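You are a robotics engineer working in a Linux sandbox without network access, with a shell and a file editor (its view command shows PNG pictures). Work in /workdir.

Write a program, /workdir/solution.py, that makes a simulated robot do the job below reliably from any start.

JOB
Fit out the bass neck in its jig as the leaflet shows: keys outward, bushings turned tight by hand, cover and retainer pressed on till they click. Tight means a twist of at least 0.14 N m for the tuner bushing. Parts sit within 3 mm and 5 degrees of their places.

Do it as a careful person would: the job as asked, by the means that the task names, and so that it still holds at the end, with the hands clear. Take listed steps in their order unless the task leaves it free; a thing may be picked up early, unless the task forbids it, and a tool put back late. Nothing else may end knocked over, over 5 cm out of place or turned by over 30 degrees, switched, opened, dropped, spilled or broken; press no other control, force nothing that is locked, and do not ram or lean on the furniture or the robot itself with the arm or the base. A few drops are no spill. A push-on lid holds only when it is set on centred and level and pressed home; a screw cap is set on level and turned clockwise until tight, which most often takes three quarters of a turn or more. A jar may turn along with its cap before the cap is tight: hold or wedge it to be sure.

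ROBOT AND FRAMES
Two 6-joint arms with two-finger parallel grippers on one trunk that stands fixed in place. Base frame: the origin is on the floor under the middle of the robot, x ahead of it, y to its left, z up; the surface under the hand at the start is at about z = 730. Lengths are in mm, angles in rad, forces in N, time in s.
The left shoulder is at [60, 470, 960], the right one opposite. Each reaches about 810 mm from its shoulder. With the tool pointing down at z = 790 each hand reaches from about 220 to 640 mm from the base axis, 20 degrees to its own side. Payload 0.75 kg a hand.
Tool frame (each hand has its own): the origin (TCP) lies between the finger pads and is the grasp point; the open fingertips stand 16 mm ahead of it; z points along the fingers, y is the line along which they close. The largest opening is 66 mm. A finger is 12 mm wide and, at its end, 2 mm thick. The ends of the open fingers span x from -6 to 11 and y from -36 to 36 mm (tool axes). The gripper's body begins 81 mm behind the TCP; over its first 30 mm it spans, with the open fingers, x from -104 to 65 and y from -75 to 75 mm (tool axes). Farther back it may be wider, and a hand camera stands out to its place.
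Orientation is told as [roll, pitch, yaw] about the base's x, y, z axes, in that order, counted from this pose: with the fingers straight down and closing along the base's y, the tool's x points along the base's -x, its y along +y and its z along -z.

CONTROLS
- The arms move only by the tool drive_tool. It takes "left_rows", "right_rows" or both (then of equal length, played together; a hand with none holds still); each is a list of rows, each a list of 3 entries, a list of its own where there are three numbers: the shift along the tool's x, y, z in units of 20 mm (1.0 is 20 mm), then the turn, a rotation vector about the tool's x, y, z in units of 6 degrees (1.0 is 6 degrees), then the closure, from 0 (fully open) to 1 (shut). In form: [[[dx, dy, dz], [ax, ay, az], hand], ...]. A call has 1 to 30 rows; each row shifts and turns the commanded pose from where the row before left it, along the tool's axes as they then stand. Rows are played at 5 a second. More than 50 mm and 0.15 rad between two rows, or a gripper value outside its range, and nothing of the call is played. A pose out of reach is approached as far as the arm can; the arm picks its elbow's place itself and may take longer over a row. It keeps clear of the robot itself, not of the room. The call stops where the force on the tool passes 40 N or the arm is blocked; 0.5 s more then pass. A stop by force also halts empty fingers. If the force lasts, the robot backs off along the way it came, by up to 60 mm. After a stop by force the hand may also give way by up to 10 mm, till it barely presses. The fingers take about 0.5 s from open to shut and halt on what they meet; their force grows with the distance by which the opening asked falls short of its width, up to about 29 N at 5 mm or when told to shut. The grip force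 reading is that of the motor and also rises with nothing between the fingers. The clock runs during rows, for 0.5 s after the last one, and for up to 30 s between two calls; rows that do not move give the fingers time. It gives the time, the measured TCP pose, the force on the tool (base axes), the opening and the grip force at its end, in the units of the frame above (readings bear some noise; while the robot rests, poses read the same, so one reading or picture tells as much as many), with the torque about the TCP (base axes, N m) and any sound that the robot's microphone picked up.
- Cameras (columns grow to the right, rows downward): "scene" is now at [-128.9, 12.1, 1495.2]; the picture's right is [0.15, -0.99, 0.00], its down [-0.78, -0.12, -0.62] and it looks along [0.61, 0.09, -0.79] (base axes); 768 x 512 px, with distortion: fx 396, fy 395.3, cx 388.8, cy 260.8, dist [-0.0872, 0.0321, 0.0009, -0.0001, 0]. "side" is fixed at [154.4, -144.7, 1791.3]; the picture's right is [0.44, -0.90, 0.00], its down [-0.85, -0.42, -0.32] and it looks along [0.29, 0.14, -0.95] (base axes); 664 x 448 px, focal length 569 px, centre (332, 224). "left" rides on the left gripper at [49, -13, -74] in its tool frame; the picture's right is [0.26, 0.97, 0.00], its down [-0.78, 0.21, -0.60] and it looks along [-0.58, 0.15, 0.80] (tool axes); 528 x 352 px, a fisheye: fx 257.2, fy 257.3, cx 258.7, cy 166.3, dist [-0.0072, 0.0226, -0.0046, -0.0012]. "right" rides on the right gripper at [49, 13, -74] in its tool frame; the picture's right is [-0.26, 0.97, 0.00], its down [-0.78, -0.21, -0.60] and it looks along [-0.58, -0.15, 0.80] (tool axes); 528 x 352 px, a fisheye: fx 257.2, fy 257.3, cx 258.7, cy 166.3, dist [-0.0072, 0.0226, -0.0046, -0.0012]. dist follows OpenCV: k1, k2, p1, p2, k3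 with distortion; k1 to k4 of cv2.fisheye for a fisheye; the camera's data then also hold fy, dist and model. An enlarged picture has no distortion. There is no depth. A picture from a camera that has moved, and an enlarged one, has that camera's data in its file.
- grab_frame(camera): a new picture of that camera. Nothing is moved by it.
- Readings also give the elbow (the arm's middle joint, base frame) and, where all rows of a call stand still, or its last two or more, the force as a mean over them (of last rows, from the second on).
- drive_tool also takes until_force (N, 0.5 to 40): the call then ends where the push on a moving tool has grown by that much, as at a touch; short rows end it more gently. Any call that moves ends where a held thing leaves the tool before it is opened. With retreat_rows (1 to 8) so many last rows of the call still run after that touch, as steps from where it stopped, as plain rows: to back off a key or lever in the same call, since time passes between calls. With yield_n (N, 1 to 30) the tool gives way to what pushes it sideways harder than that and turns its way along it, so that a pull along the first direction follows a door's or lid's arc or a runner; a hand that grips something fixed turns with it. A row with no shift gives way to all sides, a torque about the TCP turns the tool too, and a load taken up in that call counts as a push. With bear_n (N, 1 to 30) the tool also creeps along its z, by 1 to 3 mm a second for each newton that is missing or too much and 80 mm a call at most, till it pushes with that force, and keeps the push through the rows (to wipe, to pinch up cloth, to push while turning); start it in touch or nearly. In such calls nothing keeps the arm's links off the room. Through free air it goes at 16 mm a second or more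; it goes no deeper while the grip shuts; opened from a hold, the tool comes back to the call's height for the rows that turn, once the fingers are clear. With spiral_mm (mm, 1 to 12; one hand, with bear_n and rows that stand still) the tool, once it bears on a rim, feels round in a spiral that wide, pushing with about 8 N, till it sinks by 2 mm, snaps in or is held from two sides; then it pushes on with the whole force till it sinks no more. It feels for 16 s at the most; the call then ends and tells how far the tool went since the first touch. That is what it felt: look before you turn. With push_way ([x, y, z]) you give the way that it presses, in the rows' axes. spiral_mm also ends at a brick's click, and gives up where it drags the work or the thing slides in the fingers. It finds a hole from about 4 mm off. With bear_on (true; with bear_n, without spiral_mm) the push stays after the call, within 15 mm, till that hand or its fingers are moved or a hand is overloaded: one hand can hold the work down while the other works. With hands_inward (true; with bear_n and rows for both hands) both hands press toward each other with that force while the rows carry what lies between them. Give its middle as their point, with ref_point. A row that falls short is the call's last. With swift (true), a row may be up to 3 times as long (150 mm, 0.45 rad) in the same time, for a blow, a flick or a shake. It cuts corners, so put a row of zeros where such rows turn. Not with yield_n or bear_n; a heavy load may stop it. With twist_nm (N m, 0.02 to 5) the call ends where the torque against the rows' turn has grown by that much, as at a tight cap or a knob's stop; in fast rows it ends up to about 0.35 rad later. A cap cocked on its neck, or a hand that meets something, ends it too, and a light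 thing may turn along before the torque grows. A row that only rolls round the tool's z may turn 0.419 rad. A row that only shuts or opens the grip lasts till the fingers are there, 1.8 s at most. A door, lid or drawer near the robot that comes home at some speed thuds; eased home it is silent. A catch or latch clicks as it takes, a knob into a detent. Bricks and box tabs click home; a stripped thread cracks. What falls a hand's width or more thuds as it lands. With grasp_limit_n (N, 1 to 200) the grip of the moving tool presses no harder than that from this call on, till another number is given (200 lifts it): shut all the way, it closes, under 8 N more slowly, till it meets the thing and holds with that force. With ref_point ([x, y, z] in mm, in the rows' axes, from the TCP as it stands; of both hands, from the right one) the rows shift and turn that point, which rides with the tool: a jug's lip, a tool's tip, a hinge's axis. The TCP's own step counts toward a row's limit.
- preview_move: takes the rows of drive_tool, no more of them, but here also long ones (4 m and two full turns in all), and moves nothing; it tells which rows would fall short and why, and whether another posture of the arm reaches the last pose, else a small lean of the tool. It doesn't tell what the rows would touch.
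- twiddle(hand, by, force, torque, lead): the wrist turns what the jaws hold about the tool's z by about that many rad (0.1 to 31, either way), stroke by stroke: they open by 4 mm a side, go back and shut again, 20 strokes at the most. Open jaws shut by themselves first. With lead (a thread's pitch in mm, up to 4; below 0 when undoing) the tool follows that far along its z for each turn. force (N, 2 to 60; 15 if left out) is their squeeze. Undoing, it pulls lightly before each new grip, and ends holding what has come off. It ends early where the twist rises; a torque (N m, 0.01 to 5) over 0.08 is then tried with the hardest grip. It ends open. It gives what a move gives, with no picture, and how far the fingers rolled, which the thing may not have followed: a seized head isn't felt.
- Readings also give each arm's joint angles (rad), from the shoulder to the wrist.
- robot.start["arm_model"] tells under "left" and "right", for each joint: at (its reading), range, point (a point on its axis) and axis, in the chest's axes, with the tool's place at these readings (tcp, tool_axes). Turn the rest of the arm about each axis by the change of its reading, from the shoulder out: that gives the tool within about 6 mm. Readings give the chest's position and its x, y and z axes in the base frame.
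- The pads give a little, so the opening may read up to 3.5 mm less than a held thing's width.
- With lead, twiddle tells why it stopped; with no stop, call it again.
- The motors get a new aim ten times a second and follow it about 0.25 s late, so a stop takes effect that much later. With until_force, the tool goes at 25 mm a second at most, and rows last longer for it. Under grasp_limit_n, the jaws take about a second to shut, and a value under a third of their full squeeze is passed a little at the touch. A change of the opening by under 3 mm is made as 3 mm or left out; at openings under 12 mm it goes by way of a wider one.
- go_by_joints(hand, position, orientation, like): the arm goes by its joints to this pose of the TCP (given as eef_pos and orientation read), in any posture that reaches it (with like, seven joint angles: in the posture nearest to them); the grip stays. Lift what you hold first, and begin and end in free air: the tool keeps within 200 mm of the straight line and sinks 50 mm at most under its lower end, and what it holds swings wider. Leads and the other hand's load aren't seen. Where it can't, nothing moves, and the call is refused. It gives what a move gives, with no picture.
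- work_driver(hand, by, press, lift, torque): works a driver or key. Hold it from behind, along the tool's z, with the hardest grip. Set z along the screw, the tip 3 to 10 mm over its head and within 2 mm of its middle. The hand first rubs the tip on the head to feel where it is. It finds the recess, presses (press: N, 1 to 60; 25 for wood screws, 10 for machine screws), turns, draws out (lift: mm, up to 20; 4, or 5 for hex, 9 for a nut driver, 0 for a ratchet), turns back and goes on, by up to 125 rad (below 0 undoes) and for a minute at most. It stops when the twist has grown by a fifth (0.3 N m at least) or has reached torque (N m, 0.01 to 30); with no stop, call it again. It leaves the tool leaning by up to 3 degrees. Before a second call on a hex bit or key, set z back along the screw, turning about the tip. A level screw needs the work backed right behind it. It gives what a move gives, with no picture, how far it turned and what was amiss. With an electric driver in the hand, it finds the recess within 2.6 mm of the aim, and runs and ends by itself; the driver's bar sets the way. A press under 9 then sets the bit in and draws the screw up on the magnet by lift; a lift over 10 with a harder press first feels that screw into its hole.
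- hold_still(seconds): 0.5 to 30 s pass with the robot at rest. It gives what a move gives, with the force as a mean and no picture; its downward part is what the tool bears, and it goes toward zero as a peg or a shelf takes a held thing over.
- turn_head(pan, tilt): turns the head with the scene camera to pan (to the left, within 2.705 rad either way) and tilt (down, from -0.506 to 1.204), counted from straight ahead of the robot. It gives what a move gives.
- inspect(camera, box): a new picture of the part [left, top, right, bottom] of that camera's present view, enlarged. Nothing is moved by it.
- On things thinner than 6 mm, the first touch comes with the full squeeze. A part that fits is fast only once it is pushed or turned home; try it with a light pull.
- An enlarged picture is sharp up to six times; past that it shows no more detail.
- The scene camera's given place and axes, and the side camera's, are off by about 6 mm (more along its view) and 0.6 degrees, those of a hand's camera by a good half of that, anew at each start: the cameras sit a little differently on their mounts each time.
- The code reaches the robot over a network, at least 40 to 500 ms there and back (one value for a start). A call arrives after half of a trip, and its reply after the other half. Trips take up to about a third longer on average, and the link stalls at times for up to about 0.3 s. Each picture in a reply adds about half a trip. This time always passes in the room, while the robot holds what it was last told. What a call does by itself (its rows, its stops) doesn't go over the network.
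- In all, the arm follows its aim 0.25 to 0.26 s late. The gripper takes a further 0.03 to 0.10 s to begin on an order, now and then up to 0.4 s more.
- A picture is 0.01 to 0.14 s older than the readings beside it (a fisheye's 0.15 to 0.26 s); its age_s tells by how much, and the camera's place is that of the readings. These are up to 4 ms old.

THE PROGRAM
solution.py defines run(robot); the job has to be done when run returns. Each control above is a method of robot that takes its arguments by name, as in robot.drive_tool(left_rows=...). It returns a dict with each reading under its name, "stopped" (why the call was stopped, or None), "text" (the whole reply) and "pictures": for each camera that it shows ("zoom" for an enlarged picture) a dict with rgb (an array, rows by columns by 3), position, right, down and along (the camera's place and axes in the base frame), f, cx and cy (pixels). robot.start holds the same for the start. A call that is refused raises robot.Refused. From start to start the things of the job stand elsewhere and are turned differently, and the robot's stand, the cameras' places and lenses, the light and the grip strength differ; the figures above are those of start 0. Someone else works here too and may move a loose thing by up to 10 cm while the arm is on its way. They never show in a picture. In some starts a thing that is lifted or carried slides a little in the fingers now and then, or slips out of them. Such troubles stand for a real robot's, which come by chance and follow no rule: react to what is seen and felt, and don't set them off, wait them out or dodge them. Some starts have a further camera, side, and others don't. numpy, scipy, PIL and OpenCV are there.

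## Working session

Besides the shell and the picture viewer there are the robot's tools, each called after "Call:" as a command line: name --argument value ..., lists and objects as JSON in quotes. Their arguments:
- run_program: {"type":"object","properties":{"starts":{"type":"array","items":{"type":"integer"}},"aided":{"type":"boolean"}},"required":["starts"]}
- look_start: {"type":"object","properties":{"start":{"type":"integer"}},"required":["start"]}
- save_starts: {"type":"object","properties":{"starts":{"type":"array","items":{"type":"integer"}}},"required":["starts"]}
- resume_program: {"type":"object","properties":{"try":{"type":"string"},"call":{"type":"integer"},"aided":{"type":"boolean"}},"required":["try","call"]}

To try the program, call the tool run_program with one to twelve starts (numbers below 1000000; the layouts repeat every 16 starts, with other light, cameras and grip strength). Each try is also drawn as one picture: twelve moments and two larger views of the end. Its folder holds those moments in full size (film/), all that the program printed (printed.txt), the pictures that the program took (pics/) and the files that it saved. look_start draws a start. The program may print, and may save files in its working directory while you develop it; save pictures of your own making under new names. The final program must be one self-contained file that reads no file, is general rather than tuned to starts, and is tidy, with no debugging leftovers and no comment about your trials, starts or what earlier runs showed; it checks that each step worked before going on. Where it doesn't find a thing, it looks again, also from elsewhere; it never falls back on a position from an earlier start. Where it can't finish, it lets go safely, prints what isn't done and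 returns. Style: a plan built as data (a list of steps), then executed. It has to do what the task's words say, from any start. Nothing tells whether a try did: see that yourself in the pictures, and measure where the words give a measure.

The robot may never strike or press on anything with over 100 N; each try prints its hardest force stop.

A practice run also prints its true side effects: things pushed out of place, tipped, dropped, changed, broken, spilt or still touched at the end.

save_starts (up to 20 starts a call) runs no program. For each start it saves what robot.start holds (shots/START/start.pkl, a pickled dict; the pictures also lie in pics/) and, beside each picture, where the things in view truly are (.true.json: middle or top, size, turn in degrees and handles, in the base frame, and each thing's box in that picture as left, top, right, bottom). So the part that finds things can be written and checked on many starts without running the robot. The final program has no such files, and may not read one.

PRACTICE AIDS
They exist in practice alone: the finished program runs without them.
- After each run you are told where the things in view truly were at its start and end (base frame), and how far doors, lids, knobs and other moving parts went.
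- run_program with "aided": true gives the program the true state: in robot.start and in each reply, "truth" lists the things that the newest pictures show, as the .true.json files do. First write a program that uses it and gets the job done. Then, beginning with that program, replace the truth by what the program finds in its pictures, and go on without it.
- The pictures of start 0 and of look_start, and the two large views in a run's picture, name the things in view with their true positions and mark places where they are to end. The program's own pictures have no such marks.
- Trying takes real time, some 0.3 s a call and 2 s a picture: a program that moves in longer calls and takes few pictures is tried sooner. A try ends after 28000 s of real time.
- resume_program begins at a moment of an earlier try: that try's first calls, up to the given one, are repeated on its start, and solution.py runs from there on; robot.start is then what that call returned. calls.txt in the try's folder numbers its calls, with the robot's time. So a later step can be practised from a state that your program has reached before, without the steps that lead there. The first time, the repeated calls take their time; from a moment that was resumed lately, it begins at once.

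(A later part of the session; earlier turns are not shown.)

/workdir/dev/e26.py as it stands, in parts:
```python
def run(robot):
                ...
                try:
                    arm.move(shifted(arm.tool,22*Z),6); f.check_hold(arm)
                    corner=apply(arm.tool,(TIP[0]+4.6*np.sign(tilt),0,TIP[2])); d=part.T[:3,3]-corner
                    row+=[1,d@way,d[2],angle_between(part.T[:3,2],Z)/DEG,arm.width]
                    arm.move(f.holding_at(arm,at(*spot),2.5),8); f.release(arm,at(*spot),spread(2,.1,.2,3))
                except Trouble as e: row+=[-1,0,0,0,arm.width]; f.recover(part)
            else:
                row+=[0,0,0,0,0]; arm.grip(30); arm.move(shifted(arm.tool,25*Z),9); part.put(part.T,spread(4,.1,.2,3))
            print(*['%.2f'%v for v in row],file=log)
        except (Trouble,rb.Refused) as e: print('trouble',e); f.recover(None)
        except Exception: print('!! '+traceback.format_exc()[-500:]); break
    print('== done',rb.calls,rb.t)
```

```bash
cd /workdir && sed -i "s/print(\*\['%.2f'%v for v in row\],file=log)/log.write(' '.join('%.2f'%v for v in row)+'\\\\n')/" dev/e26.py && grep -n "log.write" dev/e26.py && cat dev/harness.py && cat src/k_hands.py
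```

```text
42:            log.write(' '.join('%.2f'%v for v in row)+'\n')
# ------------------------------------------------------------ dev harness
import pickle, os, sys, time, types
np.set_printoptions(precision=2,suppress=True,linewidth=200)
class Proxy:
    def __init__(s,robot): s.robot=robot; s.start=robot.start; s.Refused=robot.Refused; s.calls=0; s.truth=robot.start.get('truth'); s.t=robot.start['t']
    def __getattr__(s,name):
        f=getattr(s.robot,name)
        def call(**k):
            r=f(**k); s.calls+=1; s.last=r; s.truth=r.get('truth') or s.truth; s.t=r.get('t',s.t)
            if name in('inspect','grab_frame'): p=next(iter(r['pictures'].values())); s.picture={**p,'rgb':cv2.imencode('.png',np.asarray(p['rgb']))[1]}
            for line in r['text'].split('\n'):
                if any(w in line.lower() for w in ('sound','click','thud','crack','heard')): print('   [%d] %s'%(s.calls,line[:200]))
            return r
        return call
class _P(pickle.Pickler):
    def persistent_id(s,o):
        if isinstance(o,Proxy): return ('robot',)
        if isinstance(o,Shape):
            for k,v in SHAPES.items():
                if v is o: return ('shape',k)
        if isinstance(o,(type,types.FunctionType)) and globals().get(o.__name__) is o and o.__module__==Shape.__module__: return ('g',o.__name__)
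class _U(pickle.Unpickler):
    def persistent_load(s,p): return s.robot if p[0]=='robot' else SHAPES[p[1]] if p[0]=='shape' else globals()[p[1]]
def checkpoint(cell,name,**extra):
    rb=cell.robot
    with open(f'state_{name}.pkl','wb') as f: _P(f).dump((cell,extra,rb.calls,rb.start,rb.truth))
    print(f'-- checkpoint {name} call {rb.calls} t {rb.t}')
def restore(robot,path):
    with open(path,'rb') as f:
        u=_U(f); u.robot=robot; cell,extra,robot.calls,robot.start,robot.truth=u.load()
    for a in cell.arms.values():
        if a.trim.ndim==2: a.trim=np.zeros(6); a.synced=True
        a.phase=getattr(a,'phase',0.); a.clicks=getattr(a,'clicks',0); a.oriented=getattr(a,'oriented',True)
    if not hasattr(cell,'leads'):
        cell.leads=[]; cell.kit_place=None; cell.neck=cell.things[[t.kind for t in cell.things].index('neck')]
        for t in cell.things: t.sure=True
    cell.grips_tried=getattr(cell,'grips_tried',[]); cell.threaded=getattr(cell,'threaded',None); cell.clicks_due=getattr(cell,'clicks_due',{}); cell.white=getattr(cell,'white',np.full(3,205.,np.float32))
    return cell,extra
def drive(robot,steps=None,state=None,attempts=5,first=0):
    import traceback
    rb=Proxy(robot); f=restore(rb,'/workdir/runs/'+state)[0] if state else Fitter(rb); done=[]; worked={0,1} if state else set(); tries=collections.Counter()
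    try:
        while True:
            todo=[k for k in (steps or range(len(PLAN))) if (len(f.parts(PLAN[k].kind,True))<PLAN[k].count if PLAN[k].kind else k not in worked)]
            if not todo: break
            k=todo[0]
            if tries[k]==attempts: print(f'!! gave up at step {k} call {rb.calls}'); break
            tries[k]+=1
            print(f'#### step {k} {PLAN[k][0]} call {rb.calls} t {rb.t}')
            if attempt(f,PLAN[k]): worked.add(k); checkpoint(f,str(k)); done.append(f'{k}:{rb.calls}')
        f.park_both()
    except Exception: print('!! '+traceback.format_exc()[-700:])
    print('== done',*done[-3:],'t',rb.t,'cpu %.0f'%time.process_time()); return f
_recover=Fitter.recover
def _rec(s,lost):
    print(f'!!   at call {s.robot.calls}'); _recover(s,lost); checkpoint(s,f'r{s.robot.calls}')
Fitter.recover=_rec
def dots(view,items,txt=None):
    im=view.rgb[...,::-1].copy()
    for shape,T,others in items:
        t=Trace(view,shape,T,others,most=1200)
        if not len(t.uv): continue
        for u,q in zip(t.uv,t.support()):
            cv2.circle(im,(int(u[0]*16),int(u[1]*16)),10,(255,255,0) if q>.4 else (0,0,255),-1,cv2.LINE_AA,4)
    if txt: cv2.putText(im,txt,(5,15),0,.5,(0,255,255))
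    return im
def shot(cell,view,txt=''):
    items=[(t.shape,t.T,[(o.shape,o.T) for o in cell.things if o is not t]) for t in cell.things]
    cv2.imwrite(f'ov_{cell.robot.calls:04d}.jpg',dots(view,items,f'{cell.robot.calls} {txt}'),[1,88])
def six(g): return '['+' '.join('%.2f'%v for v in g[:3])+' | '+' '.join('%.1f'%(v/DEG) for v in g[3:])+']'
def truth_list(rb,n):
    out=[]
    for t in (rb.truth['things'] if isinstance(rb.truth,dict) else rb.truth):
        c=np.array(t['centre'])-(n[0],n[1],740); z=t['foot_top_z'][0]-740; y=t['yaw']*DEG; k=t['name'].split()[-1]
        if k=='tuner': y+=np.pi/2; c=c-rz(y)@(21.3,-6.8,0)
        if k in('nut','neck'): y+=np.pi/2
        out.append((k,at(c[0],c[1],z,y),t))
    return out
def truth_setup(cell):
    rb=cell.robot; things=rb.truth['things'] if isinstance(rb.truth,dict) else rb.truth
    cell.n=n=[t['centre'] for t in things if 'neck' in t['name']][0][:2]
    for a in cell.arms.values(): a.stand(inv(at(n[0],n[1],740)))
    for k,T,t in truth_list(rb,n):
        if t['tilt']<3: cell.things.append(Thing(k,cell.belief,T,spread(1,.1,.1,.3 if k=='neck' else 3)))
def traced(cls,name,show):
    f=getattr(cls,name)
    def g(s,*a,**k):
        pre=show(s,None,True,*a,**k); r=f(s,*a,**k); show(s,(r,pre),False,*a,**k); return r
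    setattr(cls,name,g)
_line=[]
def _measure(s,r,before,view,thing,*a,**k):
    if before: return thing.T.copy()
    f,T0=r
    if f.span>120 or thing.kind not in('kit','neck'): _line.append(f'{thing.kind}:{f.score:.2f}/{f.span:.0f}'+('' if f.found else '!')+(' d'+six(gap(T0,thing.T)) if thing.kind!='kit' and length(gap(T0,thing.T)*[1,1,1,30,30,30])>.8 else ''))
    s._view=view
    if k.get('shape'): s._in=1; _look(s,None,False,view.arm); _line.clear()
def _look(s,r,before,arm,*a,**k):
    if before: _line.clear(); s._in=getattr(s,'_in',0)+1; return
    s._in-=1
    if not s._in:
        print(f'  [{s.robot.calls}] look {arm.hand[0]}',*_line); shot(s,s._view); v=s._view; del s._view
        pickle.dump(dict(T=v.T,blind=np.packbits(v.blind),pic=s.robot.picture,things=[(t.kind,t.T,t.sure,t.fitted) for t in s.things]),open(f'view_{s.robot.calls:04d}.pkl','wb'))
def _examine(s,r,before,kind,foot):
    if before: return time.process_time(),s.robot.calls,list(s.things)
    new=[t for t in s.things if t not in r[1][2]]
    print(f'[{s.robot.calls}] examine {kind}',foot.round(),'->',[(t.kind,t.T[:3,3].round(1),'up',t.T[2,:3].round(2),round(yaw_of(t.T)/DEG)) for t in new],_line[-1:],f'calls {s.robot.calls-r[1][1]} cpu {time.process_time()-r[1][0]:.1f}')
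    if hasattr(s,'_view'): shot(s,s._view,'examined'); del s._view
def _survey(s,r,before):
    if before: return time.process_time()
    print(f'[{s.robot.calls}] t={s.robot.t} survey cpu {time.process_time()-r[1]:.0f} neck',six(gap(np.eye(4),s.neck.T)))
    for k in LOOSE: print('    ',k,*[f'{l.worth:.0f}{"*" if l.thing else ""}@({l.foot[0]:.0f},{l.foot[1]:.0f},{l.foot[2]:.0f})' +(f't{np.degrees(np.arccos(np.clip(l.T[2,2],-1,1))):.0f}' if l.T[2,2]<.99 else '') for l in s.leads if l.kind==k])
def _settle(s,r,before,T,*a,**k):
    if before: return s.robot.calls
    print(f'  [{s.robot.calls}] settle {s.robot.calls-r[1]}x',gap(T,s.tool)[:3])
def _move(s,r,before,T,*a,**k):
    if not before: print(f'  [{s.robot.calls}] move',gap(T,s.tool)[:3],'F',s.force)
_jl=[]
def _follow(s,r,before,path,wrench=0.,*a,**k):
    if before: return s.q.copy(),s.trim.copy()
    if not _jl: _jl.append(open('joints.pkl','wb'))
    pickle.dump(dict(call=s.robot.calls,t=s.robot.t,hand=s.hand,q0=r[1][0],trim=r[1][1],path=np.array(path),wrench=wrench,load=s.load.copy(),q=s.q.copy(),aim=joints_for(s.hand,s.aim)[0],F=s.force,M=s.moment,w=s.width,held=s.held and s.held.kind,by=sys._getframe(2).f_code.co_name,stop=r[0]),_jl[0]); _jl[0].flush()
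    if not before and (np.any(wrench) or a or 'width' in k or sys._getframe(2).f_code.co_name=='pick'): print(f'  [{s.robot.calls}] push',gap(s.place_of(path[-1]),s.tool)[:3],'F',s.force,'w',s.width,'Mz %.2f'%(-s.moment@tool_reading(s.reply,s.hand)[:3,2]),'STOP' if r[0] else '')
def _grip(s,r,before,w,*a,**k):
    if not before: print(f'  [{s.robot.calls}] grip {w:.0f} ->',s.width,s.reply[s.hand+'_finger_force'])
def _plan(s,r,before,*a,**k):
    if before: return time.process_time()
    if r[0] is None: print('plan: none'); return
    c=r[0]; U=s.part.T@c.grip; V=c.goal@c.grip; tl=lambda U:round(angle_between(U[:3,2],-Z)/DEG*np.sign(-U[2,0]))
    print(f'[{s.cell.robot.calls}] t={s.cell.robot.t} plan {s.part.kind} {c.arm.hand} final={c.final} from',s.part.T[:3,3].round(),'to',c.goal[:3,3].round(),f'tilt {tl(U)} {tl(V)} st {[round(float(joints_for(c.arm.hand,inv(c.arm.base)@W)[1])) for W in (U,V)]} w={c.pinch.width} d={c.pinch.depth} poor={c.poor} cpu {time.process_time()-r[1]:.1f}')
def _span(s,r,before,*a):
    if not before: s.cell._spanner=s; print(f'  spanner {s.arm.hand} tilt {s.tilt/DEG:.0f} from {s.start/DEG:.0f} to {s.end/DEG:.0f} stretch',[round(float(joints_for(s.arm.hand,inv(s.arm.base)@s.tool(y))[1])) for y in (s.start,(s.start+s.end)/2,s.end)])
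def _shove(s,r,before,part,least):
    if not before and r[0]: print(f'[{s.robot.calls}] shove',r[0])
for _c,_n,_f in ((Hands,'shove',_shove),(Spanner,'__init__',_span),(Cell,'measure',_measure),(Cell,'look',_look),(Cell,'bearings',_look),(Scout,'examine',_examine),(Scout,'survey',_survey),(Arm,'settle',_settle),(Arm,'move',_move),(Arm,'follow',_follow),(Arm,'grip',_grip),(Planner,'plan',_plan)): traced(_c,_n,_f)
PLAN[0]=PLAN[0]._replace(action=Fitter.survey)
import builtins
_log=[]
def print(*a,**k):
    if not _log: _log.append(open('log.txt','w',buffering=1))
    builtins.print(*a,**k,file=_log[0])
    if str(a[0]).startswith(('==','!!','Could not','Not done','The neck')): builtins.print(*a,**k)
# ------------------------------------------------------------------- handling

ON_THE_FLAT = spread(5, 0.1, 0.2, 10)
NECK_WEIGHT = 7.0
# Parts that a hard grip may shoot out of the fingers unless they sit well in them.
SKITTISH = ("nut", "cover", "retainer")


def pushing(force):
    return np.array([0, 0, -force, 0, 0, 0.0])


def backed(tool, height):
    """A tool's pose raised in the way that keeps a part midway between its fingers."""
    return shifted(tool, height * unit(Z - tool[:3, 1] * tool[2, 1]))


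class Hands(Scout):
    """Picking up, setting down and seating."""

    def opening_for(self, part, job):
        tool = backed(part.T @ job.grip, 4)
        widths = np.minimum(OPENING, job.pinch.width + np.array([20.0, 15.0, 10.0, 7.0]))
        return max(widths, key=lambda w: min(self.room(tool, w, part), (w - job.pinch.width) / 2, 3.5))

    def pick(self, part, job):
        """Take a part by a grip and lift it; False if it lies otherwise than planned for."""
        arm, expected = job.arm, part.T
        opening = self.opening_for(part, job)
        arm.closure = 1 - opening / OPENING
        over = apply(part.T, part.shape.corners)[:, 2].max() - apply(part.T @ job.grip, tip_corners(0))[:, 2].min() + 3
        self.travel(arm, backed(part.T @ job.grip, max(over + 4, 24)))
        bias = np.zeros(3)
        for attempt in range(4):
            if not self.look(arm, apply(part.T, job.pinch.point), part, ON_THE_FLAT):
                raise Trouble(f"a {part.kind} is not where it was seen", part)
            moved = gap(expected, part.T)
            if length(moved[:3]) > 6 or length(moved[3:]) > 10 * DEG:
                return False
            arm.settle(backed(part.T @ job.grip, 10 if opening > job.pinch.width + 18 else max(over, 8)), 1.0, 3)
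            if attempt == 0:
                self.look(arm, apply(part.T, job.pinch.point), part, ON_THE_FLAT)
                self.grips_tried.append(part.T @ job.grip)
            tool = part.T @ job.grip
            lands = self.clearance(apply(shifted(tool, -1.5 * Z), tip_corners(job.pinch.width + 2)), part, 1.0).min() < 0
            arm.follow(arm.line(shifted(tool, -Z - bias), 5), pushing(4 * lands))
            if lands and arm.tool[2, 3] > tool[2, 3] + 0.9:
                arm.follow([arm.joints(shifted(tool, -Z - bias))] * 2, pushing(6.5))
            miss = gap(tool, arm.tool)
            if length(miss[:2]) < 2.0 and abs(miss[2]) < (1.5 if lands else 2.0):
                break
            bias = np.clip(bias + 0.7 * miss[:3], -3, (3, 3, 0.5 if lands else 1.5))
            arm.move(backed(arm.tool, 14), 7)
        else:
            raise Trouble(f"the fingers do not get round the {part.kind}")
        arm.grip(0, 10 if part.kind in SKITTISH else 200)
        if abs(arm.width + 1.0 - job.pinch.width) > 2.5:
            raise Trouble(f"the fingers did not close on the {part.kind}", part)
        inside = inv(arm.tool) @ part.T
        inside[1, 3] -= apply(inside, job.pinch.point)[1]
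        part.put(inside, about(apply(inside, job.pinch.point), inside, (1, 0.3, 0.7, 0.8, 4, 3)), arm)
        arm.held, arm.job, arm.taken_at = part, job, arm.tool
        arm.load = -pushing(NECK_WEIGHT * (part.kind == "neck"))
        arm.move(shifted(arm.tool, 22 * Z), 6)
        self.check_hold(arm)
        if part.kind in SKITTISH and job.pinch.cost < POOR:
            arm.grip(0)
        return True

    def check_hold(self, arm, target=None, watcher=None, size=220):
        """See how the part sits in the fingers now."""
        part, inside = arm.held, self.belief[arm.held]
        pivot = apply(inside, arm.job.pinch.point)
        self.belief.fade(part, 1.0, about(pivot, inside, (0.15, 0.03, 0.1, 0.05, 0.5, 0.3)))
        slide = about(pivot, inside, (2.5, 0.3, 2, 1, 10, 6) if part.kind != "neck" else (3, 0.3, 2, 1.5, 3, 1))
        if not self.look(watcher or arm, apply(arm.tool, pivot) if target is None else target, part, slide, size):
            raise Trouble(f"the {part.kind} is not in the fingers as it should be", part)

    def see(self, arm, part, slide=None):
        """Make out a part that has been let go: from where the hand is, or else from other sides."""
        if not self.look(arm, part.centre, part, slide):
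            for swing, tilt in ((0, -10), (70, 10), (-70, 10)):
                if self.measure(self.visit(part.centre, 60, swing, tilt), part, FAINTEST[part.kind], slide).found:
                    return
            raise Trouble(f"the {part.kind} is not seen where it was put", part)

    def holding_at(self, arm, T, rise=0.0):
        """The tool's pose that has the held part at T, or so much above it."""
        return shifted(T, rise * Z) @ inv(self.belief[arm.held])

    def release(self, arm, T, cov):
        """Open the fingers and lift them off the part, which is then expected at T."""
        part = arm.held
        arm.load = np.zeros(6)
        arm.grip(arm.width + 9)
        part.put(T, cov)
        arm.held = None
        arm.move(shifted(arm.tool, 28 * Z), 9)

    def free_rise(self, arm, T):
        """How near to T the fingertips let the held part come down."""
        return next((h for h in np.arange(0, 6, 0.5)
                     if self.room(self.holding_at(arm, T, h), arm.width, arm.held, cap=1.0) > 0), 6.0)

    def set_down(self, arm, T):
        """Stand the held part on a level place, and see how it comes to rest."""
        part = arm.held
        self.travel(arm, self.holding_at(arm, T, 14))
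        self.check_hold(arm)
        foot = apply(part.T, part.shape.corners)[:, 2].min() - apply(T, part.shape.corners)[:, 2].min()
        T = shifted(T, (part.T[2, 3] - T[2, 3] - foot) * Z)
        arm.move(self.holding_at(arm, T, self.free_rise(arm, T) - 0.7), 4)
        self.release(arm, shifted(T, (part.T[:3, 3] - T[:3, 3]) * (1, 1, 0)), spread(1.2, 0.1, 0.2, 3))
        if T[2, 2] < 0.9 or not self.look(arm, part.centre, part, ON_THE_FLAT):
            self.refind(part)

    def bring(self, kind, goals):
        """Get a part into a hand that can take it to one of the goals, regrasping on the way."""
        for _ in range(10):
            part = self.find(kind)
            job = Planner(self, part).plan(goals)
            if self.shove(part, 0.3) if job is None or job.poor else kind == "cover" and self.shove(part, 1.0):
                continue
            if job is None:
                raise Trouble(f"no way is seen to carry the {kind}", part)
            if self.pick(part, job):
                if job.final:
                    return job.arm, part, job.goal
                self.set_down(job.arm, job.goal)
        raise Trouble(f"the {kind} could not be brought to its place")

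    def let_go(self, arm):
        """Put back what a hand still holds, open it and lift it clear."""
        part, arm.trim = arm.held, np.zeros(6)
        if part and arm.width > arm.job.pinch.width - 4:
            with contextlib.suppress(Trouble):
                self.travel(arm, shifted(arm.taken_at, 20 * Z), 25)
                arm.move(shifted(arm.taken_at, 0.5 * Z), 4)
        if part:
            part.put(part.T, spread(3, 1, 3, 3))
        arm.held, arm.load = None, np.zeros(6)
        arm.grip(max(arm.width, min(arm.width + 12, 40 + 26 * (part is self.neck))))
        arm.follow(arm.paced([arm.q, arm.raised(arm.tool, 40)], 10))

    def fingertip(self, point, part, stroke=0.0):
        """An arm and a pose with the tip of its shut fingers at a point, from which they can make a stroke."""
        def poses_for(arm):
            grid = np.array(list(itertools.product(range(-90, 91, 30), range(0, 46, 5))))
            poses = [tool_at(point, arm.heading(point) + a * DEG, b * DEG) @ at(-TIP[0] - 4.6 * (b > 0), 0, -TIP[2]) for a, b in grid]
            costs = ((grid / (90, 15)) ** 2).sum(1) + arm.strain(np.array([shifted(T, stroke) for T in poses]))
            return np.array(poses), costs

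        return self.easiest(self.arms.values(), poses_for,
                            lambda T: min(self.room(shifted(T, share * stroke + Z), 0, part) for share in (0, 0.5, 1)) > 1.2)

    def shove(self, part, least):
        """Push a part that is hemmed in a little way into the open, lengthwise if it can be;
        False if there is no way that gains it at least so much room."""
        corners, foot, radius = apply(part.T, part.shape.corners), foot_of(part.shape, part.T), part.shape.radius
        probes = np.vstack([ring(circle(radius + more), 5.0) for more in (5, 15)]) + foot

        def gain(way):
            free = min(self.clearance(corners + far * way + 2.5 * Z, part, 1.0).min() for far in (4, 10, 16, 22, 28)) > 0
            borne = self.clearance(ring(circle(radius), -4.0) + foot + 28 * way, part, 1.0).max() < 0
            return free * borne * np.mean(self.clearance(probes + 26 * way, part, 4.0) - self.clearance(probes, part, 4.0))

        for way in sorted(across(TURNS), key=lambda way: -gain(way) * np.ptp(corners @ way))[:6]:
            for height in np.arange(foot[2] + 2, corners[:, 2].max() - 2.5) if gain(way) > least else ():
                upper = corners[corners[:, 2] > height + 1]
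                start = np.r_[upper.mean(0)[:2], height] - (radius + 9) * way
                stroke = (((upper - start) @ way).min() + 28) * way
                if self.clearance(np.vstack([ring(circle(7), 0.0) + start + share * stroke for share in (0, 0.5, 1)]), part, 2.0).min() > 0.7:
                    arm, T = self.fingertip(start, part, stroke)
                    arm.closure = 1.0
                    self.travel(arm, shifted(T, 15 * Z))
                    self.bearings(arm, start)
                    arm.settle(T, 0.8, 3)
                    arm.move(shifted(T, stroke), 3)
                    arm.move(shifted(T, stroke - 5 * way + 30 * Z), 8)
                    self.refind(part)
                    return True
        return False

    def press(self, part, clicks):
        """Press on a part's top with shut fingers, harder and harder, till there have been so many clicks."""
        top = apply(part.T, part.shape.corners[:, 2].max() * Z)
        arm, T = self.fingertip(top, part)
        arm.closure = 1.0
        self.travel(arm, shifted(T, 20 * Z))
        self.bearings(arm, top)
        arm.settle(shifted(T, 5 * Z), 0.8, 4)
        arm.move(T, 3)
        for force in (6, 11, 16, 20, 24, 27, 30, 32):
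            arm.follow([arm.joints(shifted(T, -Z))] * 2, pushing(force))
            if self.clicks >= clicks or length(arm.force) > 32:
                break
        arm.follow([arm.joints(T)] * 2)
        arm.move(shifted(T, 25 * Z), 8)
        return arm

    def seat(self, arm, goal, rim, sink, force=4.0, tip=(0, 0, 0)):
        """Put the held part's tip into its hole. It meets the rim so high above the goal, and must sink so far."""
        part = arm.held

        def height():
            return apply(part.T, tip)[2] - apply(goal, tip)[2]

        self.travel(arm, self.holding_at(arm, goal, rim + 12))
        for attempt in range(4):
            self.check_hold(arm, apply(goal, tip) + rim * Z)
            arm.settle(self.holding_at(arm, goal, rim + 3.5), 0.8, 3, apply(self.belief[part], tip))
            self.check_hold(arm, apply(goal, tip) + rim * Z)
            arm.move(self.holding_at(arm, goal, rim - 1), 3)
            bias = np.zeros(3)
            for round_ in range(6):
                if height() < rim - sink:
                    return
                search = (arm.stir, arm.wiggle)[round_ % 2]
                search(shifted(self.holding_at(arm, goal, rim - sink - 0.3), -bias), 1.6 + 0.25 * round_, pushing(force))
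                bias[:2] = np.clip(bias + 0.6 * (apply(part.T, tip) - apply(goal, tip)), -2, 2)[:2]
            if height() < rim - sink:
                return
            arm.move(shifted(arm.tool, 12 * Z), 4)
        raise Trouble(f"the {part.kind} does not go in")
```

```bash
cd /workdir && cat src/i_plan.py && cat src/m_job.py src/n_run.py
```

```text
# ------------------------------------------------------------------ regrasping

TIP = np.array([3.7, 0.0, 16.0])
TURNS = np.arange(24) * 15 * DEG
# The cost of a grip that is better avoided by moving the part first.
POOR = 3.0


def across(turns):
    return [np.array([np.cos(a), np.sin(a), 0.0]) for a in turns]


class Pinch:
    """Two faces to hold a part by: their middle, the line across them, and how far the tips pass."""

    def __init__(self, point, axis, width, depth, cost=0.0, corner=False):
        self.point, self.axis, self.width = np.array(point, float), axis, width
        self.depth, self.cost, self.corner = depth, cost, corner

    def turned(self, S):
        return Pinch(apply(S, self.point), apply(S, self.axis), self.width, self.depth, self.cost, self.corner)

    def tools(self):
        """The tool poses, in the part's frame, that make this pinch."""
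        first = unit(np.cross(self.axis, np.cross(self.axis, Z if abs(self.axis[2]) < 0.9 else X)))
        for angle in np.arange(72) * 5 * DEG:
            z = rot(angle * self.axis) @ first
            R = np.c_[np.cross(self.axis, z), self.axis, z]
            if self.corner:
                down = R.T @ Z * np.sign(z[2])
                contact = TIP + 4.6 * X * np.clip(down[0] / 0.2, -1, 1) - self.depth * down
            else:
                contact = TIP - self.depth * Z
            yield pose(R, self.point - R @ contact)


def resting(shape, up):
    """The pose of a shape that rests on the plane z = 0 with this direction of its own upward."""
    up = unit(np.array(up, float))
    R = rot(unit(np.cross(up, Z) + 1e-9 * X) * angle_between(up, Z))
    return pose(R, -(R @ shape.middle) * (1, 1, 0) - Z * (shape.corners @ up).min())


class Kind:
    """How parts of one kind lie and can be held. Stands are the upward directions with which they can be
    set down, lies those in which they may be found. They look the same after 1/folds of a turn,
    and may be let fall by drop."""

    def __init__(self, name, count, stands, lies, pinches, folds=1, drop=0.0):
        self.shape, self.count, self.lies = SHAPES[name], count, lies
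        self.pinches, self.folds, self.drop = pinches, folds, drop
        self.rests = [at(0, 0, 0, turn) @ resting(self.shape, up) for up in stands
                      for turn in (TURNS[:len(TURNS) // folds] if abs(up[2]) == 1 else TURNS)]

    def grips(self):
        """All tool poses round the part at which only the pads touch it, with their pinches."""
        grips = [(G, pinch) for pinch in self.pinches for G in pinch.tools()
                 if all(room_between(shape, G @ place, self.shape, np.eye(4), 1.0) > 0
                        for shape, place in hand_at(pinch.width + 1.5 + 30 * abs(pinch.axis[2])))]
        turns = [at(0, 0, 0, 2 * np.pi * k / self.folds) for k in range(self.folds)]
        return (np.array([S @ G for S in turns for G, _ in grips]),
                [pinch.turned(S) for S in turns for _, pinch in grips])


KINDS = {
    "neck": Kind("neck", 1, [], [Z], [Pinch((0, NECK_BALANCE, 17), side * ry(roll * DEG) @ X, 50.8, 8, abs(roll) / 5)
                                      for side in (1, -1) for roll in (0, 4, 8, -4, -8)]),
    "tuner": Kind("tuner", 5, [Z], [Z, (0.11, 0.92, -0.37), (-0.21, -0.95, -0.22), (-0.2, -0.98, 0), (0.14, 0.99, 0),
                                    (0.99, 0, -0.11), (-0.61, 0, -0.79)],
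                  [Pinch((0, 0, height), axis, 9.2, depth, cost) for axis in across(TURNS)
                   for height, depth, cost in ((33, 8, 0), (48, 4, 2))]),
    "washer": Kind("washer", 5, [Z], [Z],
                   [Pinch((0, 0, 1), Y, 21.5, 3.5, 0, True), Pinch((0, 0, 1), Y, 21.5, 0.8, 0.5, True)], 24, 3.5),
    "bushing": Kind("bushing", 5, [Z, Y, X], [Z, -Z, Y, (0, 0.95, 0.32)],
                    [Pinch((0, 0, 13.6), Y, 18.9, 2.0, 0, True), Pinch((0, 0, 13.6), X, 21.5, 3.5, 1.0),
                     Pinch((0, 0, 2), X, 11.8, 8.0, 1.5)], 6),
    "nut": Kind("nut", 1, [Z, Y, -Y], [Z, -Z, Y, -Y],
                [Pinch((0, 0, 7), Y, 5, 1.5, 0, True), Pinch((0, 0, 5.5), X, 45.3, 2, 0.3, True)], 2, 1.0),
    "cover": Kind("cover", 1, [Z, (0.95, 0, 0.3), (-0.95, 0, 0.3)],
                  [Z, -Z, (0.83, 0.13, 0.54), (-0.83, 0.13, 0.54), (0.65, 0, 0.76), (-0.65, 0, 0.76), (0.99, 0.16, 0), (-0.99, 0.16, 0)],
                  [Pinch((0, 0, 8.4), side * axis, width, depth, cost, True) for side in (1, -1)
                   for axis, width, depth, cost in ((Y, 30.8, 2.7, 0), (Y, 30.8, 1.4, 0.9), (X, 18.3, 4.5, POOR))], 1, 2.5),
    "retainer": Kind("retainer", 1, [Z, X], [Z, -Z, X, (0.88, 0, 0.47)], [Pinch((0, 0, 14.3), Y, 16, 3.0, 0, True)], 24, 1.0),
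}
PALM_CORNERS = np.vstack([np.c_[corners, np.ones(8)] for _, _, corners in SHAPES["palm"].solids])


def tip_corners(width):
    return np.array([[x, y, TIP[2]] for x in (-1.5, 8.9) for y in (-width / 2, width / 2)])


class Carry:
    """One hand takes a part by a grip and sets it down at a pose, which may be its final one."""

    def __init__(self, arm, grip, pinch, goal, final, poor):
        self.arm, self.grip, self.pinch, self.goal, self.final, self.poor = arm, grip, pinch, goal, final, poor


class Planner:
    """Finds the cheapest chain of carries that brings a part to one of its goals."""

    def __init__(self, cell, part):
        self.cell, self.part, self.kind = cell, part, KINDS[part.kind]
        self.grips, self.pinches = self.kind.grips
        self.arms = list(cell.arms.values())
        self.extra = np.array([pinch.cost for pinch in self.pinches])
        self.tips = np.array([apply(G, tip_corners(pinch.width)) for G, pinch in zip(self.grips, self.pinches)])

    def heights(self, points, floor):
        """How far points are above a level floor, or with none given, from whatever stands there."""
        if floor is not None:
            return points[..., 2] - floor
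        return self.cell.clearance(points.reshape(-1, 3), self.part, 0.0).reshape(points.shape[:2])

    def costs(self, T, floor=None):
        """For each hand and grip, how awkward it is to take the part at T, and to leave it there."""
        slant = np.arccos(np.clip(-self.grips[:, :3, 2] @ T[2, :3], -1, 1))
        low = (T[2] @ self.grips @ PALM_CORNERS.T).min(1)
        upright = np.flatnonzero((slant < 62 * DEG) & (low > TABLE_Z))
        costs = np.full((2, 2, len(self.grips)), np.inf, np.float32)
        if len(upright):
            tools, tips = T @ self.grips[upright], apply(T, self.tips[upright])
            plain = [1 + (slant[upright] / (40 * DEG)) ** 2 + arm.strain(tools) + self.extra[upright] for arm in self.arms]
            for table, rise in zip(costs, (0.0, self.kind.drop)):
                table[:, upright] = np.where(self.heights(tips + rise * Z, floor).min(1) > -0.3, plain, np.inf)
        return costs.reshape(2, -1)

    def crowding(self, T, index, leaving):
        """The cost of what stands near a grip that takes or leaves the part at T."""
        index %= len(self.grips)
        tool, width, drop = T @ self.grips[index], self.pinches[index].width, self.kind.drop * leaving
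        if min(self.cell.room(shifted(tool, drop * Z), opening, self.part, cap=1.0) for opening in (width, width + 6)) < -0.4:
            return np.inf
        room = self.cell.room(shifted(tool, 8 * Z), width + 10, self.part, cap=7.0)
        cramped = not leaving and self.cell.room(shifted(tool, 1.5 * Z), width + 11, self.part, cap=1.0) < 0
        return np.inf if room < 1 else (1 - room / 7) ** 2 * 2 + POOR * cramped

    def spots(self):
        """Level places where the part may be set down on its way."""
        places = [(x, y, z) for x, z in ((JIG_X, POCKET_Z), (66, 0), (0, 0)) for y in range(-300, 101, 40) if z == 0 or y > -140]
        return self.cell.roomy(places, self.part)

    def plan(self, goals):
        """The first carry of the best chain, if there is one."""
        part, count = self.part, len(self.grips)
        places = [part.T, *goals]
        table = [self.costs(T) for T in places]
        for tool in self.cell.grips_tried:
            apart = np.linalg.norm((part.T @ self.grips - tool) * (20, 20, 20, 1), axis=(1, 2))
            table[0][0] += 1.5 * np.tile(apart < 14, 2)
        for costs in table[1:]:
            costs[1] += 10 * np.tile(self.extra >= POOR, 2)
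        cost, chain = self.search(places, np.array(table), len(goals), 1, 1)
        if cost > 7:
            for spot, rest in itertools.product(self.spots(), self.kind.rests):
                places.append(spot @ rest)
                table.append(self.costs(places[-1], spot[2, 3]))
            longer = self.search(places, np.array(table), len(goals), 2, 5)
            chain = longer[1] if longer[0] + 1 < cost else chain
        if chain is None:
            return None
        (_, taken), (place, left) = chain[:2]
        grip, pinch = self.grips[taken % count], self.pinches[taken % count]
        return Carry(self.arms[taken // count], grip, pinch, places[place] @ self.grips[left % count] @ inv(grip),
                     place <= len(goals), pinch.cost + self.crowding(part.T, taken, False) >= POOR)

    def search(self, places, table, goals, fewest, most):
        """The cost and the (place, grip) pairs of the cheapest of the shortest chains of carries.
        What stands around is checked as needed."""
        take, leave = table.transpose(1, 0, 2)
        alike, checked = np.arange(take.shape[1]).reshape(2, self.kind.folds, -1), set()
        for _ in range(400):
            to_go = [np.where((np.arange(len(places)) - 1) % len(places) < goals, 0, np.inf)]
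            held = []
            while len(held) < fewest or to_go[-1][0] == np.inf:
                ends = np.flatnonzero(np.isfinite(to_go[-1]))
                if len(held) == most or not len(ends):
                    return np.inf, None
                best = (leave[ends] + to_go[-1][ends, None]).min(0)[alike].min(1, keepdims=True)
                held.append(np.broadcast_to(best, alike.shape).ravel())
                useful = np.flatnonzero(np.isfinite(held[-1]))
                to_go.append((take[:, useful] + held[-1][useful]).min(1, initial=np.inf))
            chain, place = [], 0
            for holding, rest in zip(held[::-1], to_go[-2::-1]):
                grip = np.argmin(take[place] + holding)
                hand, _, k = np.unravel_index(grip, alike.shape)
                same = alike[hand, :, k]
                end, fold = divmod(np.argmin(leave[:, same] + rest[:, None]), len(same))
                chain += [(place, grip), (end, same[fold])]
                place = end
            fresh = {(k % 2, *pair) for k, pair in enumerate(chain)} - checked
            if not fresh:
                return to_go[-1][0], chain
            for leaving, place, grip in fresh:
                (take, leave)[leaving][place, grip] += self.crowding(places[place], grip, leaving)
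            checked |= fresh
        return np.inf, None
# -------------------------------------------------------------------- the job

POCKETS = [at(JIG_X + x, y, POCKET_Z, 0 if x > 0 else np.pi) for x, y in HOLES]
NECK_HOME, HEADSTOCK = at(JIG_X, 0, NECK_Z), np.array([0, -255.0, 0])
ASSEMBLY = joined([(SHAPES["neck"], NECK_HOME)] + [(SHAPES["tuner"], T) for T in POCKETS])
SIDINGS = [(x, y, 0) for y in range(-365, -466, -20) for x in range(10, 231, 22)] + [(228, -120, 0), (228, -70, 0)]
# How far a fitted part may be seen to stand and to lean from its goal (mm, degrees).
SLACK = {"tuner": (1.5, 3.5), "washer": (2.8, 15), "nut": (2.0, 4.5), "cover": (2.5, 8), "retainer": (2.5, 10)}


def sits(part, goal, ease=1.0):
    shift, tilt = ease * np.array(SLACK[part.kind])
    return (length(gap(goal, part.T)[:3]) < shift and angle_between(goal[:3, 2], part.T[:3, 2]) < tilt * DEG
            and abs(wrap(yaw_of(part.T) - yaw_of(goal), 2 * np.pi / KINDS[part.kind].folds)) < 8 * DEG)


def covered(points):
    """Whether any of these points lies under or close beside the neck and its tuners once they are in the jig."""
    return min(ASSEMBLY.clearance(ring(points[:, :2], z), 20.0).min() for z in (21.0, 35.0)) < 8


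class Fitter(Hands):
    """The steps of the leaflet. Each raises Trouble unless it is seen to have worked."""

    def __init__(self, robot):
        super().__init__(robot)
        self.threaded, self.clicks_due = None, {}

    def recover(self, lost):
        """Let go with both hands, and look anew for a part that is lost or was held."""
        for arm in self.arms.values():
            lost = arm.held or lost
            if not arm.parked:
                with contextlib.suppress(Trouble, self.robot.Refused):
                    self.let_go(arm)
        self.allow_drift(1.2)
        if lost:
            self.threaded = None
            with contextlib.suppress(Trouble, self.robot.Refused):
                self.refind(lost)

    def accept(self, arm, part, goal, ease=1.0):
        """Count a part as fitted only if it is seen at its goal."""
        part.fitted = False
        self.see(arm, part, spread(3, 3, 8, 8))
        if not sits(part, goal, ease):
            raise Trouble(f"the {part.kind} does not sit right")
        part.fitted = True

    def in_place(self, kind, goals):
        """Whether the next part of a kind sits at one of these goals already; it then counts as fitted."""
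        part = self.find(kind)
        part.fitted = any(sits(part, goal) for goal in goals)
        return part.fitted

    def vacant(self, kind, goals):
        taken = [part.T[:2, 3] for part in self.parts(kind, True)]
        return [T for T in goals if all(length(T[:2, 3] - place) > 20 for place in taken)]

    def clear_jig(self):
        """Move aside the parts that the keys or the neck would cover."""
        for _ in range(8):
            part = next((thing for thing in self.things if thing.kind in LOOSE and thing.kind != "tuner" and not thing.fitted
                         and covered(apply(thing.T, thing.shape.corners))), None)
            if part is None:
                return
            if not part.sure:
                self.examine(part.kind, part.centre * (1, 1, 0))
                continue
            spots = [T for T in self.roomy(SIDINGS, part) if not covered(ring(circle(30, *T[:2, 3]), 0))]
            arm, _, goal = self.bring(part.kind, [T @ rest for T in spots[:4] for rest in KINDS[part.kind].rests[:12]])
            self.set_down(arm, goal)
        raise Trouble("the jig is not clear")

    def fit_tuner(self):
        goals = self.vacant("tuner", POCKETS)
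        if self.in_place("tuner", goals):
            return
        arm, part, goal = self.bring("tuner", goals)
        self.seat(arm, goal, PLATE_Z - POCKET_Z, 2.3)
        arm.follow(arm.line(self.holding_at(arm, goal), 2), pushing(3))
        self.release(arm, goal, spread(0.5, 1.5, 3, 1.5))
        self.accept(arm, part, goal)

    def recheck(self, *kinds):
        """Look again at the fitted parts of these kinds; one that has left its place counts as loose again."""
        for part in [part for kind in kinds for part in self.parts(kind, True)]:
            self.accept(self.face(part.centre, 80), part, part.T, 1.4)

    def neck_is_home(self, arms=None):
        """Whether the neck is seen to lie in the jig at both of its ends."""
        def worst():
            return max(length(apply(self.neck.T, end) - apply(NECK_HOME, end)) / most
                       for end, most in ((HEADSTOCK, 1.6), (290 * Y, 3.0)))

        if worst() < 3:
            for swing in (-70, 70, 0):
                self.visit(apply(NECK_HOME, HEADSTOCK + HEAD_Z * Z), 70, swing, 0, arms=arms, size=300)
        return worst() < 1

    def fit_neck(self):
        self.find("neck")
        if not self.neck_is_home():
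            if self.neck.T[0, 3] < JIG_X - 60:
                self.recheck("tuner")
            if not self.neck_is_home([self.lay_neck()]):
                raise Trouble("the neck does not sit right")
        self.neck.fitted = True

    def lay_neck(self):
        """One hand holds the neck where it balances; the other, which is returned, watches the holes meet the posts."""
        arm, neck, goal = self.bring("neck", [NECK_HOME])
        head, rim = apply(goal, HEADSTOCK), POCKET_Z + POST_TOP - NECK_Z
        watcher, T = self.vantage(head + 50 * Z, 70, 0, -15, [other for other in self.arms.values() if other is not arm], 45)
        watcher.closure, watcher.parked = 0.0, False
        self.cross(watcher, T)
        self.bearings(watcher, head, 300, neck)

        def watch():
            self.check_hold(arm, apply(neck.T, HEADSTOCK + HEAD_Z * Z), watcher, 300)
            return apply(neck.T, HEADSTOCK) - head

        arm.move(self.holding_at(arm, pose(goal[:3, :3], neck.T[:3, 3] * (1, 1, 0)), NECK_Z + rim + 19), 8)
        self.check_hold(arm, size=340)
        arm.follow(arm.paced([arm.q, *arm.line(self.holding_at(arm, goal, rim + 19), 30)], 12))
        watch()
        for attempt in range(6):
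            arm.settle(self.holding_at(arm, goal, rim + 11), 1.2, 3, apply(self.belief[neck], HEADSTOCK))
            if length(watch()[:2]) < 2.0:
                arm.move(self.holding_at(arm, goal, rim - 12), 5)
                height = watch()[2]
                if height < rim - 2.5:
                    break
                arm.move(shifted(arm.tool, 22 * Z), 6)
        else:
            raise Trouble("the neck does not go over the posts")
        for attempt in range(8):
            if height > 5 and attempt < 3:
                arm.follow(arm.line(self.holding_at(arm, goal, 1), 4), pushing(2 * attempt))
            else:
                arm.stir(self.holding_at(arm, goal), 1.2 + 0.3 * attempt, pushing(4))
            height = watch()[2]
            if height < 1.2:
                break
        self.release(arm, goal, about(head, goal, (0.7, 0.7, 2, 0.3, 0.5, 0.1)))
        self.bearings(arm, neck.centre, 340)
        return watcher

    def posts(self, kind, height, turns):
        """The poses at this height on the posts that have no part of this kind yet."""
        return self.vacant(kind, [at(*tuner.T[:2, 3], height, turn) for tuner in self.parts("tuner", True) for turn in turns])

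    def slide_on(self, arm, goal, height):
        """Put the held part over its post and down to so high above the goal, as far as the fingers allow."""
        part = arm.held
        self.seat(arm, goal, POCKET_Z + POST_TOP - goal[2, 3], 3.0, 2.5)
        height = max(height, self.free_rise(arm, goal))
        for attempt in range(5):
            arm.move(self.holding_at(arm, goal, max(height, part.T[2, 3] - goal[2, 3] - 12) - 0.7), 3)
            above = part.T[2, 3] - goal[2, 3]
            if above < height + 2 + 0.5 * attempt:
                return
            if arm.force[2] > 3:
                arm.stir(self.holding_at(arm, goal, above - 2), 1.5, pushing(1))
        raise Trouble(f"the {part.kind} sticks on its post")

    def fit_washer(self):
        goals = self.posts("washer", FACE_Z, [0])
        if self.in_place("washer", goals):
            return
        arm, part, goal = self.bring("washer", goals)
        self.slide_on(arm, goal, 0.0)
        self.release(arm, goal, spread(1.0, 0.5, 1, 1))
        self.accept(arm, part, goal)

    def height_of(self, arm, part, goal):
        """How far a bushing is seen to stand above its goal."""
        part.put(pose(rz(yaw_of(part.T)), goal[:3, 3] + 5 * Z), spread(0.4, 4, 1, 15))
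        self.see(arm, part)
        return part.T[2, 3] - goal[2, 3]

    def fit_bushing(self):
        """Put a bushing on a post, unless one is loose there already, and turn it tight."""
        if self.threaded is None:
            arm, part, goal = self.bring("bushing", self.posts("bushing", FACE_Z + WASHER_Z - TUBE_Z, TURNS[:4]))
            self.slide_on(arm, goal, TUBE_Z + 0.5)
            self.release(arm, shifted(goal, 7.5 * Z), spread(0.4, 3, 1, 10))
            self.threaded = arm, part, goal
        arm, part, goal = self.threaded
        spanner = Spanner(self, arm, goal)
        for attempt in itertools.count():
            height = self.height_of(arm, part, goal)
            if height < 6.5:
                break
            if attempt == 8:
                raise Trouble("a bushing does not pass its washer")
            spanner.jiggle(yaw_of(part.T))
        spanner.tighten(yaw_of(part.T), height)
        if self.height_of(arm, part, goal) > 1.8:
            raise Trouble("a bushing is not down on its washer")
        part.fitted, self.threaded = True, None

    def insert(self, kind, goals, rim, sink):
        """Put a part into its hole in the neck, whose rim it meets so high above its goal."""
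        arm, part, goal = self.bring(kind, goals)
        self.seat(arm, goal, rim, sink)
        arm.follow(arm.line(self.holding_at(arm, goal, self.free_rise(arm, goal)), 2), pushing(3))
        self.release(arm, goal, spread(0.4, 1.5, 2, 1))
        return arm, part, goal

    def fit_nut(self):
        goals = [self.neck.T @ at(0, NUT_Y, SLOT_Z, turn) for turn in (0, np.pi)]
        if not self.in_place("nut", goals):
            self.accept(*self.insert("nut", goals, BOARD_Z - SLOT_Z, 3.5))

    def click_in(self, kind, home, rim):
        clicks, goal = self.clicks_due.setdefault(kind, self.clicks + 1), self.neck.T @ home
        if self.clicks >= clicks and self.in_place(kind, [goal]):
            return
        arm, part, goal = self.insert(kind, [goal], rim, 3.0)
        self.see(arm, part, spread(3, 3, 8, 8))
        if length(gap(goal, part.T)[:3] * (1, 1, 0.4)) > 2:
            raise Trouble(f"the {kind} is not in its hole")
        arm = self.press(part, clicks)
        if self.clicks < clicks:
            raise Trouble(f"the {kind} does not click")
        part.put(goal, spread(0.4, 1, 1, 1))
        self.accept(arm, part, goal)

    def fit_cover(self):
        self.click_in("cover", at(0, COVER_Y, HEAD_Z - TAB_Z), TAB_Z)

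    def fit_retainer(self):
        self.click_in("retainer", at(*RETAINER_XY, HEAD_Z - PIN_Z), PIN_Z)

    def check_all(self):
        self.recheck("nut", "cover", "retainer")
# ------------------------------------------------------------------- the plan

# A step with a kind is done as long as so many parts of that kind are fitted; any other, once it has worked.
Step = collections.namedtuple("Step", "name action kind count", defaults=(None, 1))
FIVE = range(1, 6)
PLAN = [
    Step("find the jig, the neck and the parts", Fitter.survey),
    Step("clear the jig", Fitter.clear_jig),
    *(Step(f"set tuner {k} in its pocket, key outward", Fitter.fit_tuner, "tuner", k) for k in FIVE),
    Step("lay the neck over the posts", Fitter.fit_neck, "neck"),
    *(Step(f"put washer {k} on its post", Fitter.fit_washer, "washer", k) for k in FIVE),
    *(Step(f"turn bushing {k} tight", Fitter.fit_bushing, "bushing", k) for k in FIVE),
    Step("set the nut in its slot", Fitter.fit_nut, "nut"),
    Step("press the cover on", Fitter.fit_cover, "cover"),
    Step("press the retainer on", Fitter.fit_retainer, "retainer"),
    Step("see that the small parts still sit", Fitter.check_all),
]
ATTEMPTS = 6


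def attempt(fitter, step):
    """Whether a step works; if not, both hands let go."""
    fitter.allow_drift(0.3)
    try:
        step.action(fitter)
    except (Trouble, fitter.robot.Refused) as trouble:
        print(f"Could not {step.name}: {trouble}.")
        fitter.recover(getattr(trouble, "lost", None))
        return False
    return True


def run(robot):
    fitter, worked, tries = Fitter(robot), set(), collections.Counter()
    while True:
        undone = [step for step in PLAN if (len(fitter.parts(step.kind, True)) < step.count if step.kind else step not in worked)]
        if not undone or tries[undone[0]] == ATTEMPTS:
            break
        tries[undone[0]] += 1
        if attempt(fitter, undone[0]):
            worked.add(undone[0])
    with contextlib.suppress(Trouble, robot.Refused):
        fitter.park_both()
    print("Not done: " + "; ".join(step.name for step in undone) + "." if undone else "The neck is fitted out.")
```

```bash
cd /workdir && dev/mk dev/e26.py && echo built
```

```text
built
```

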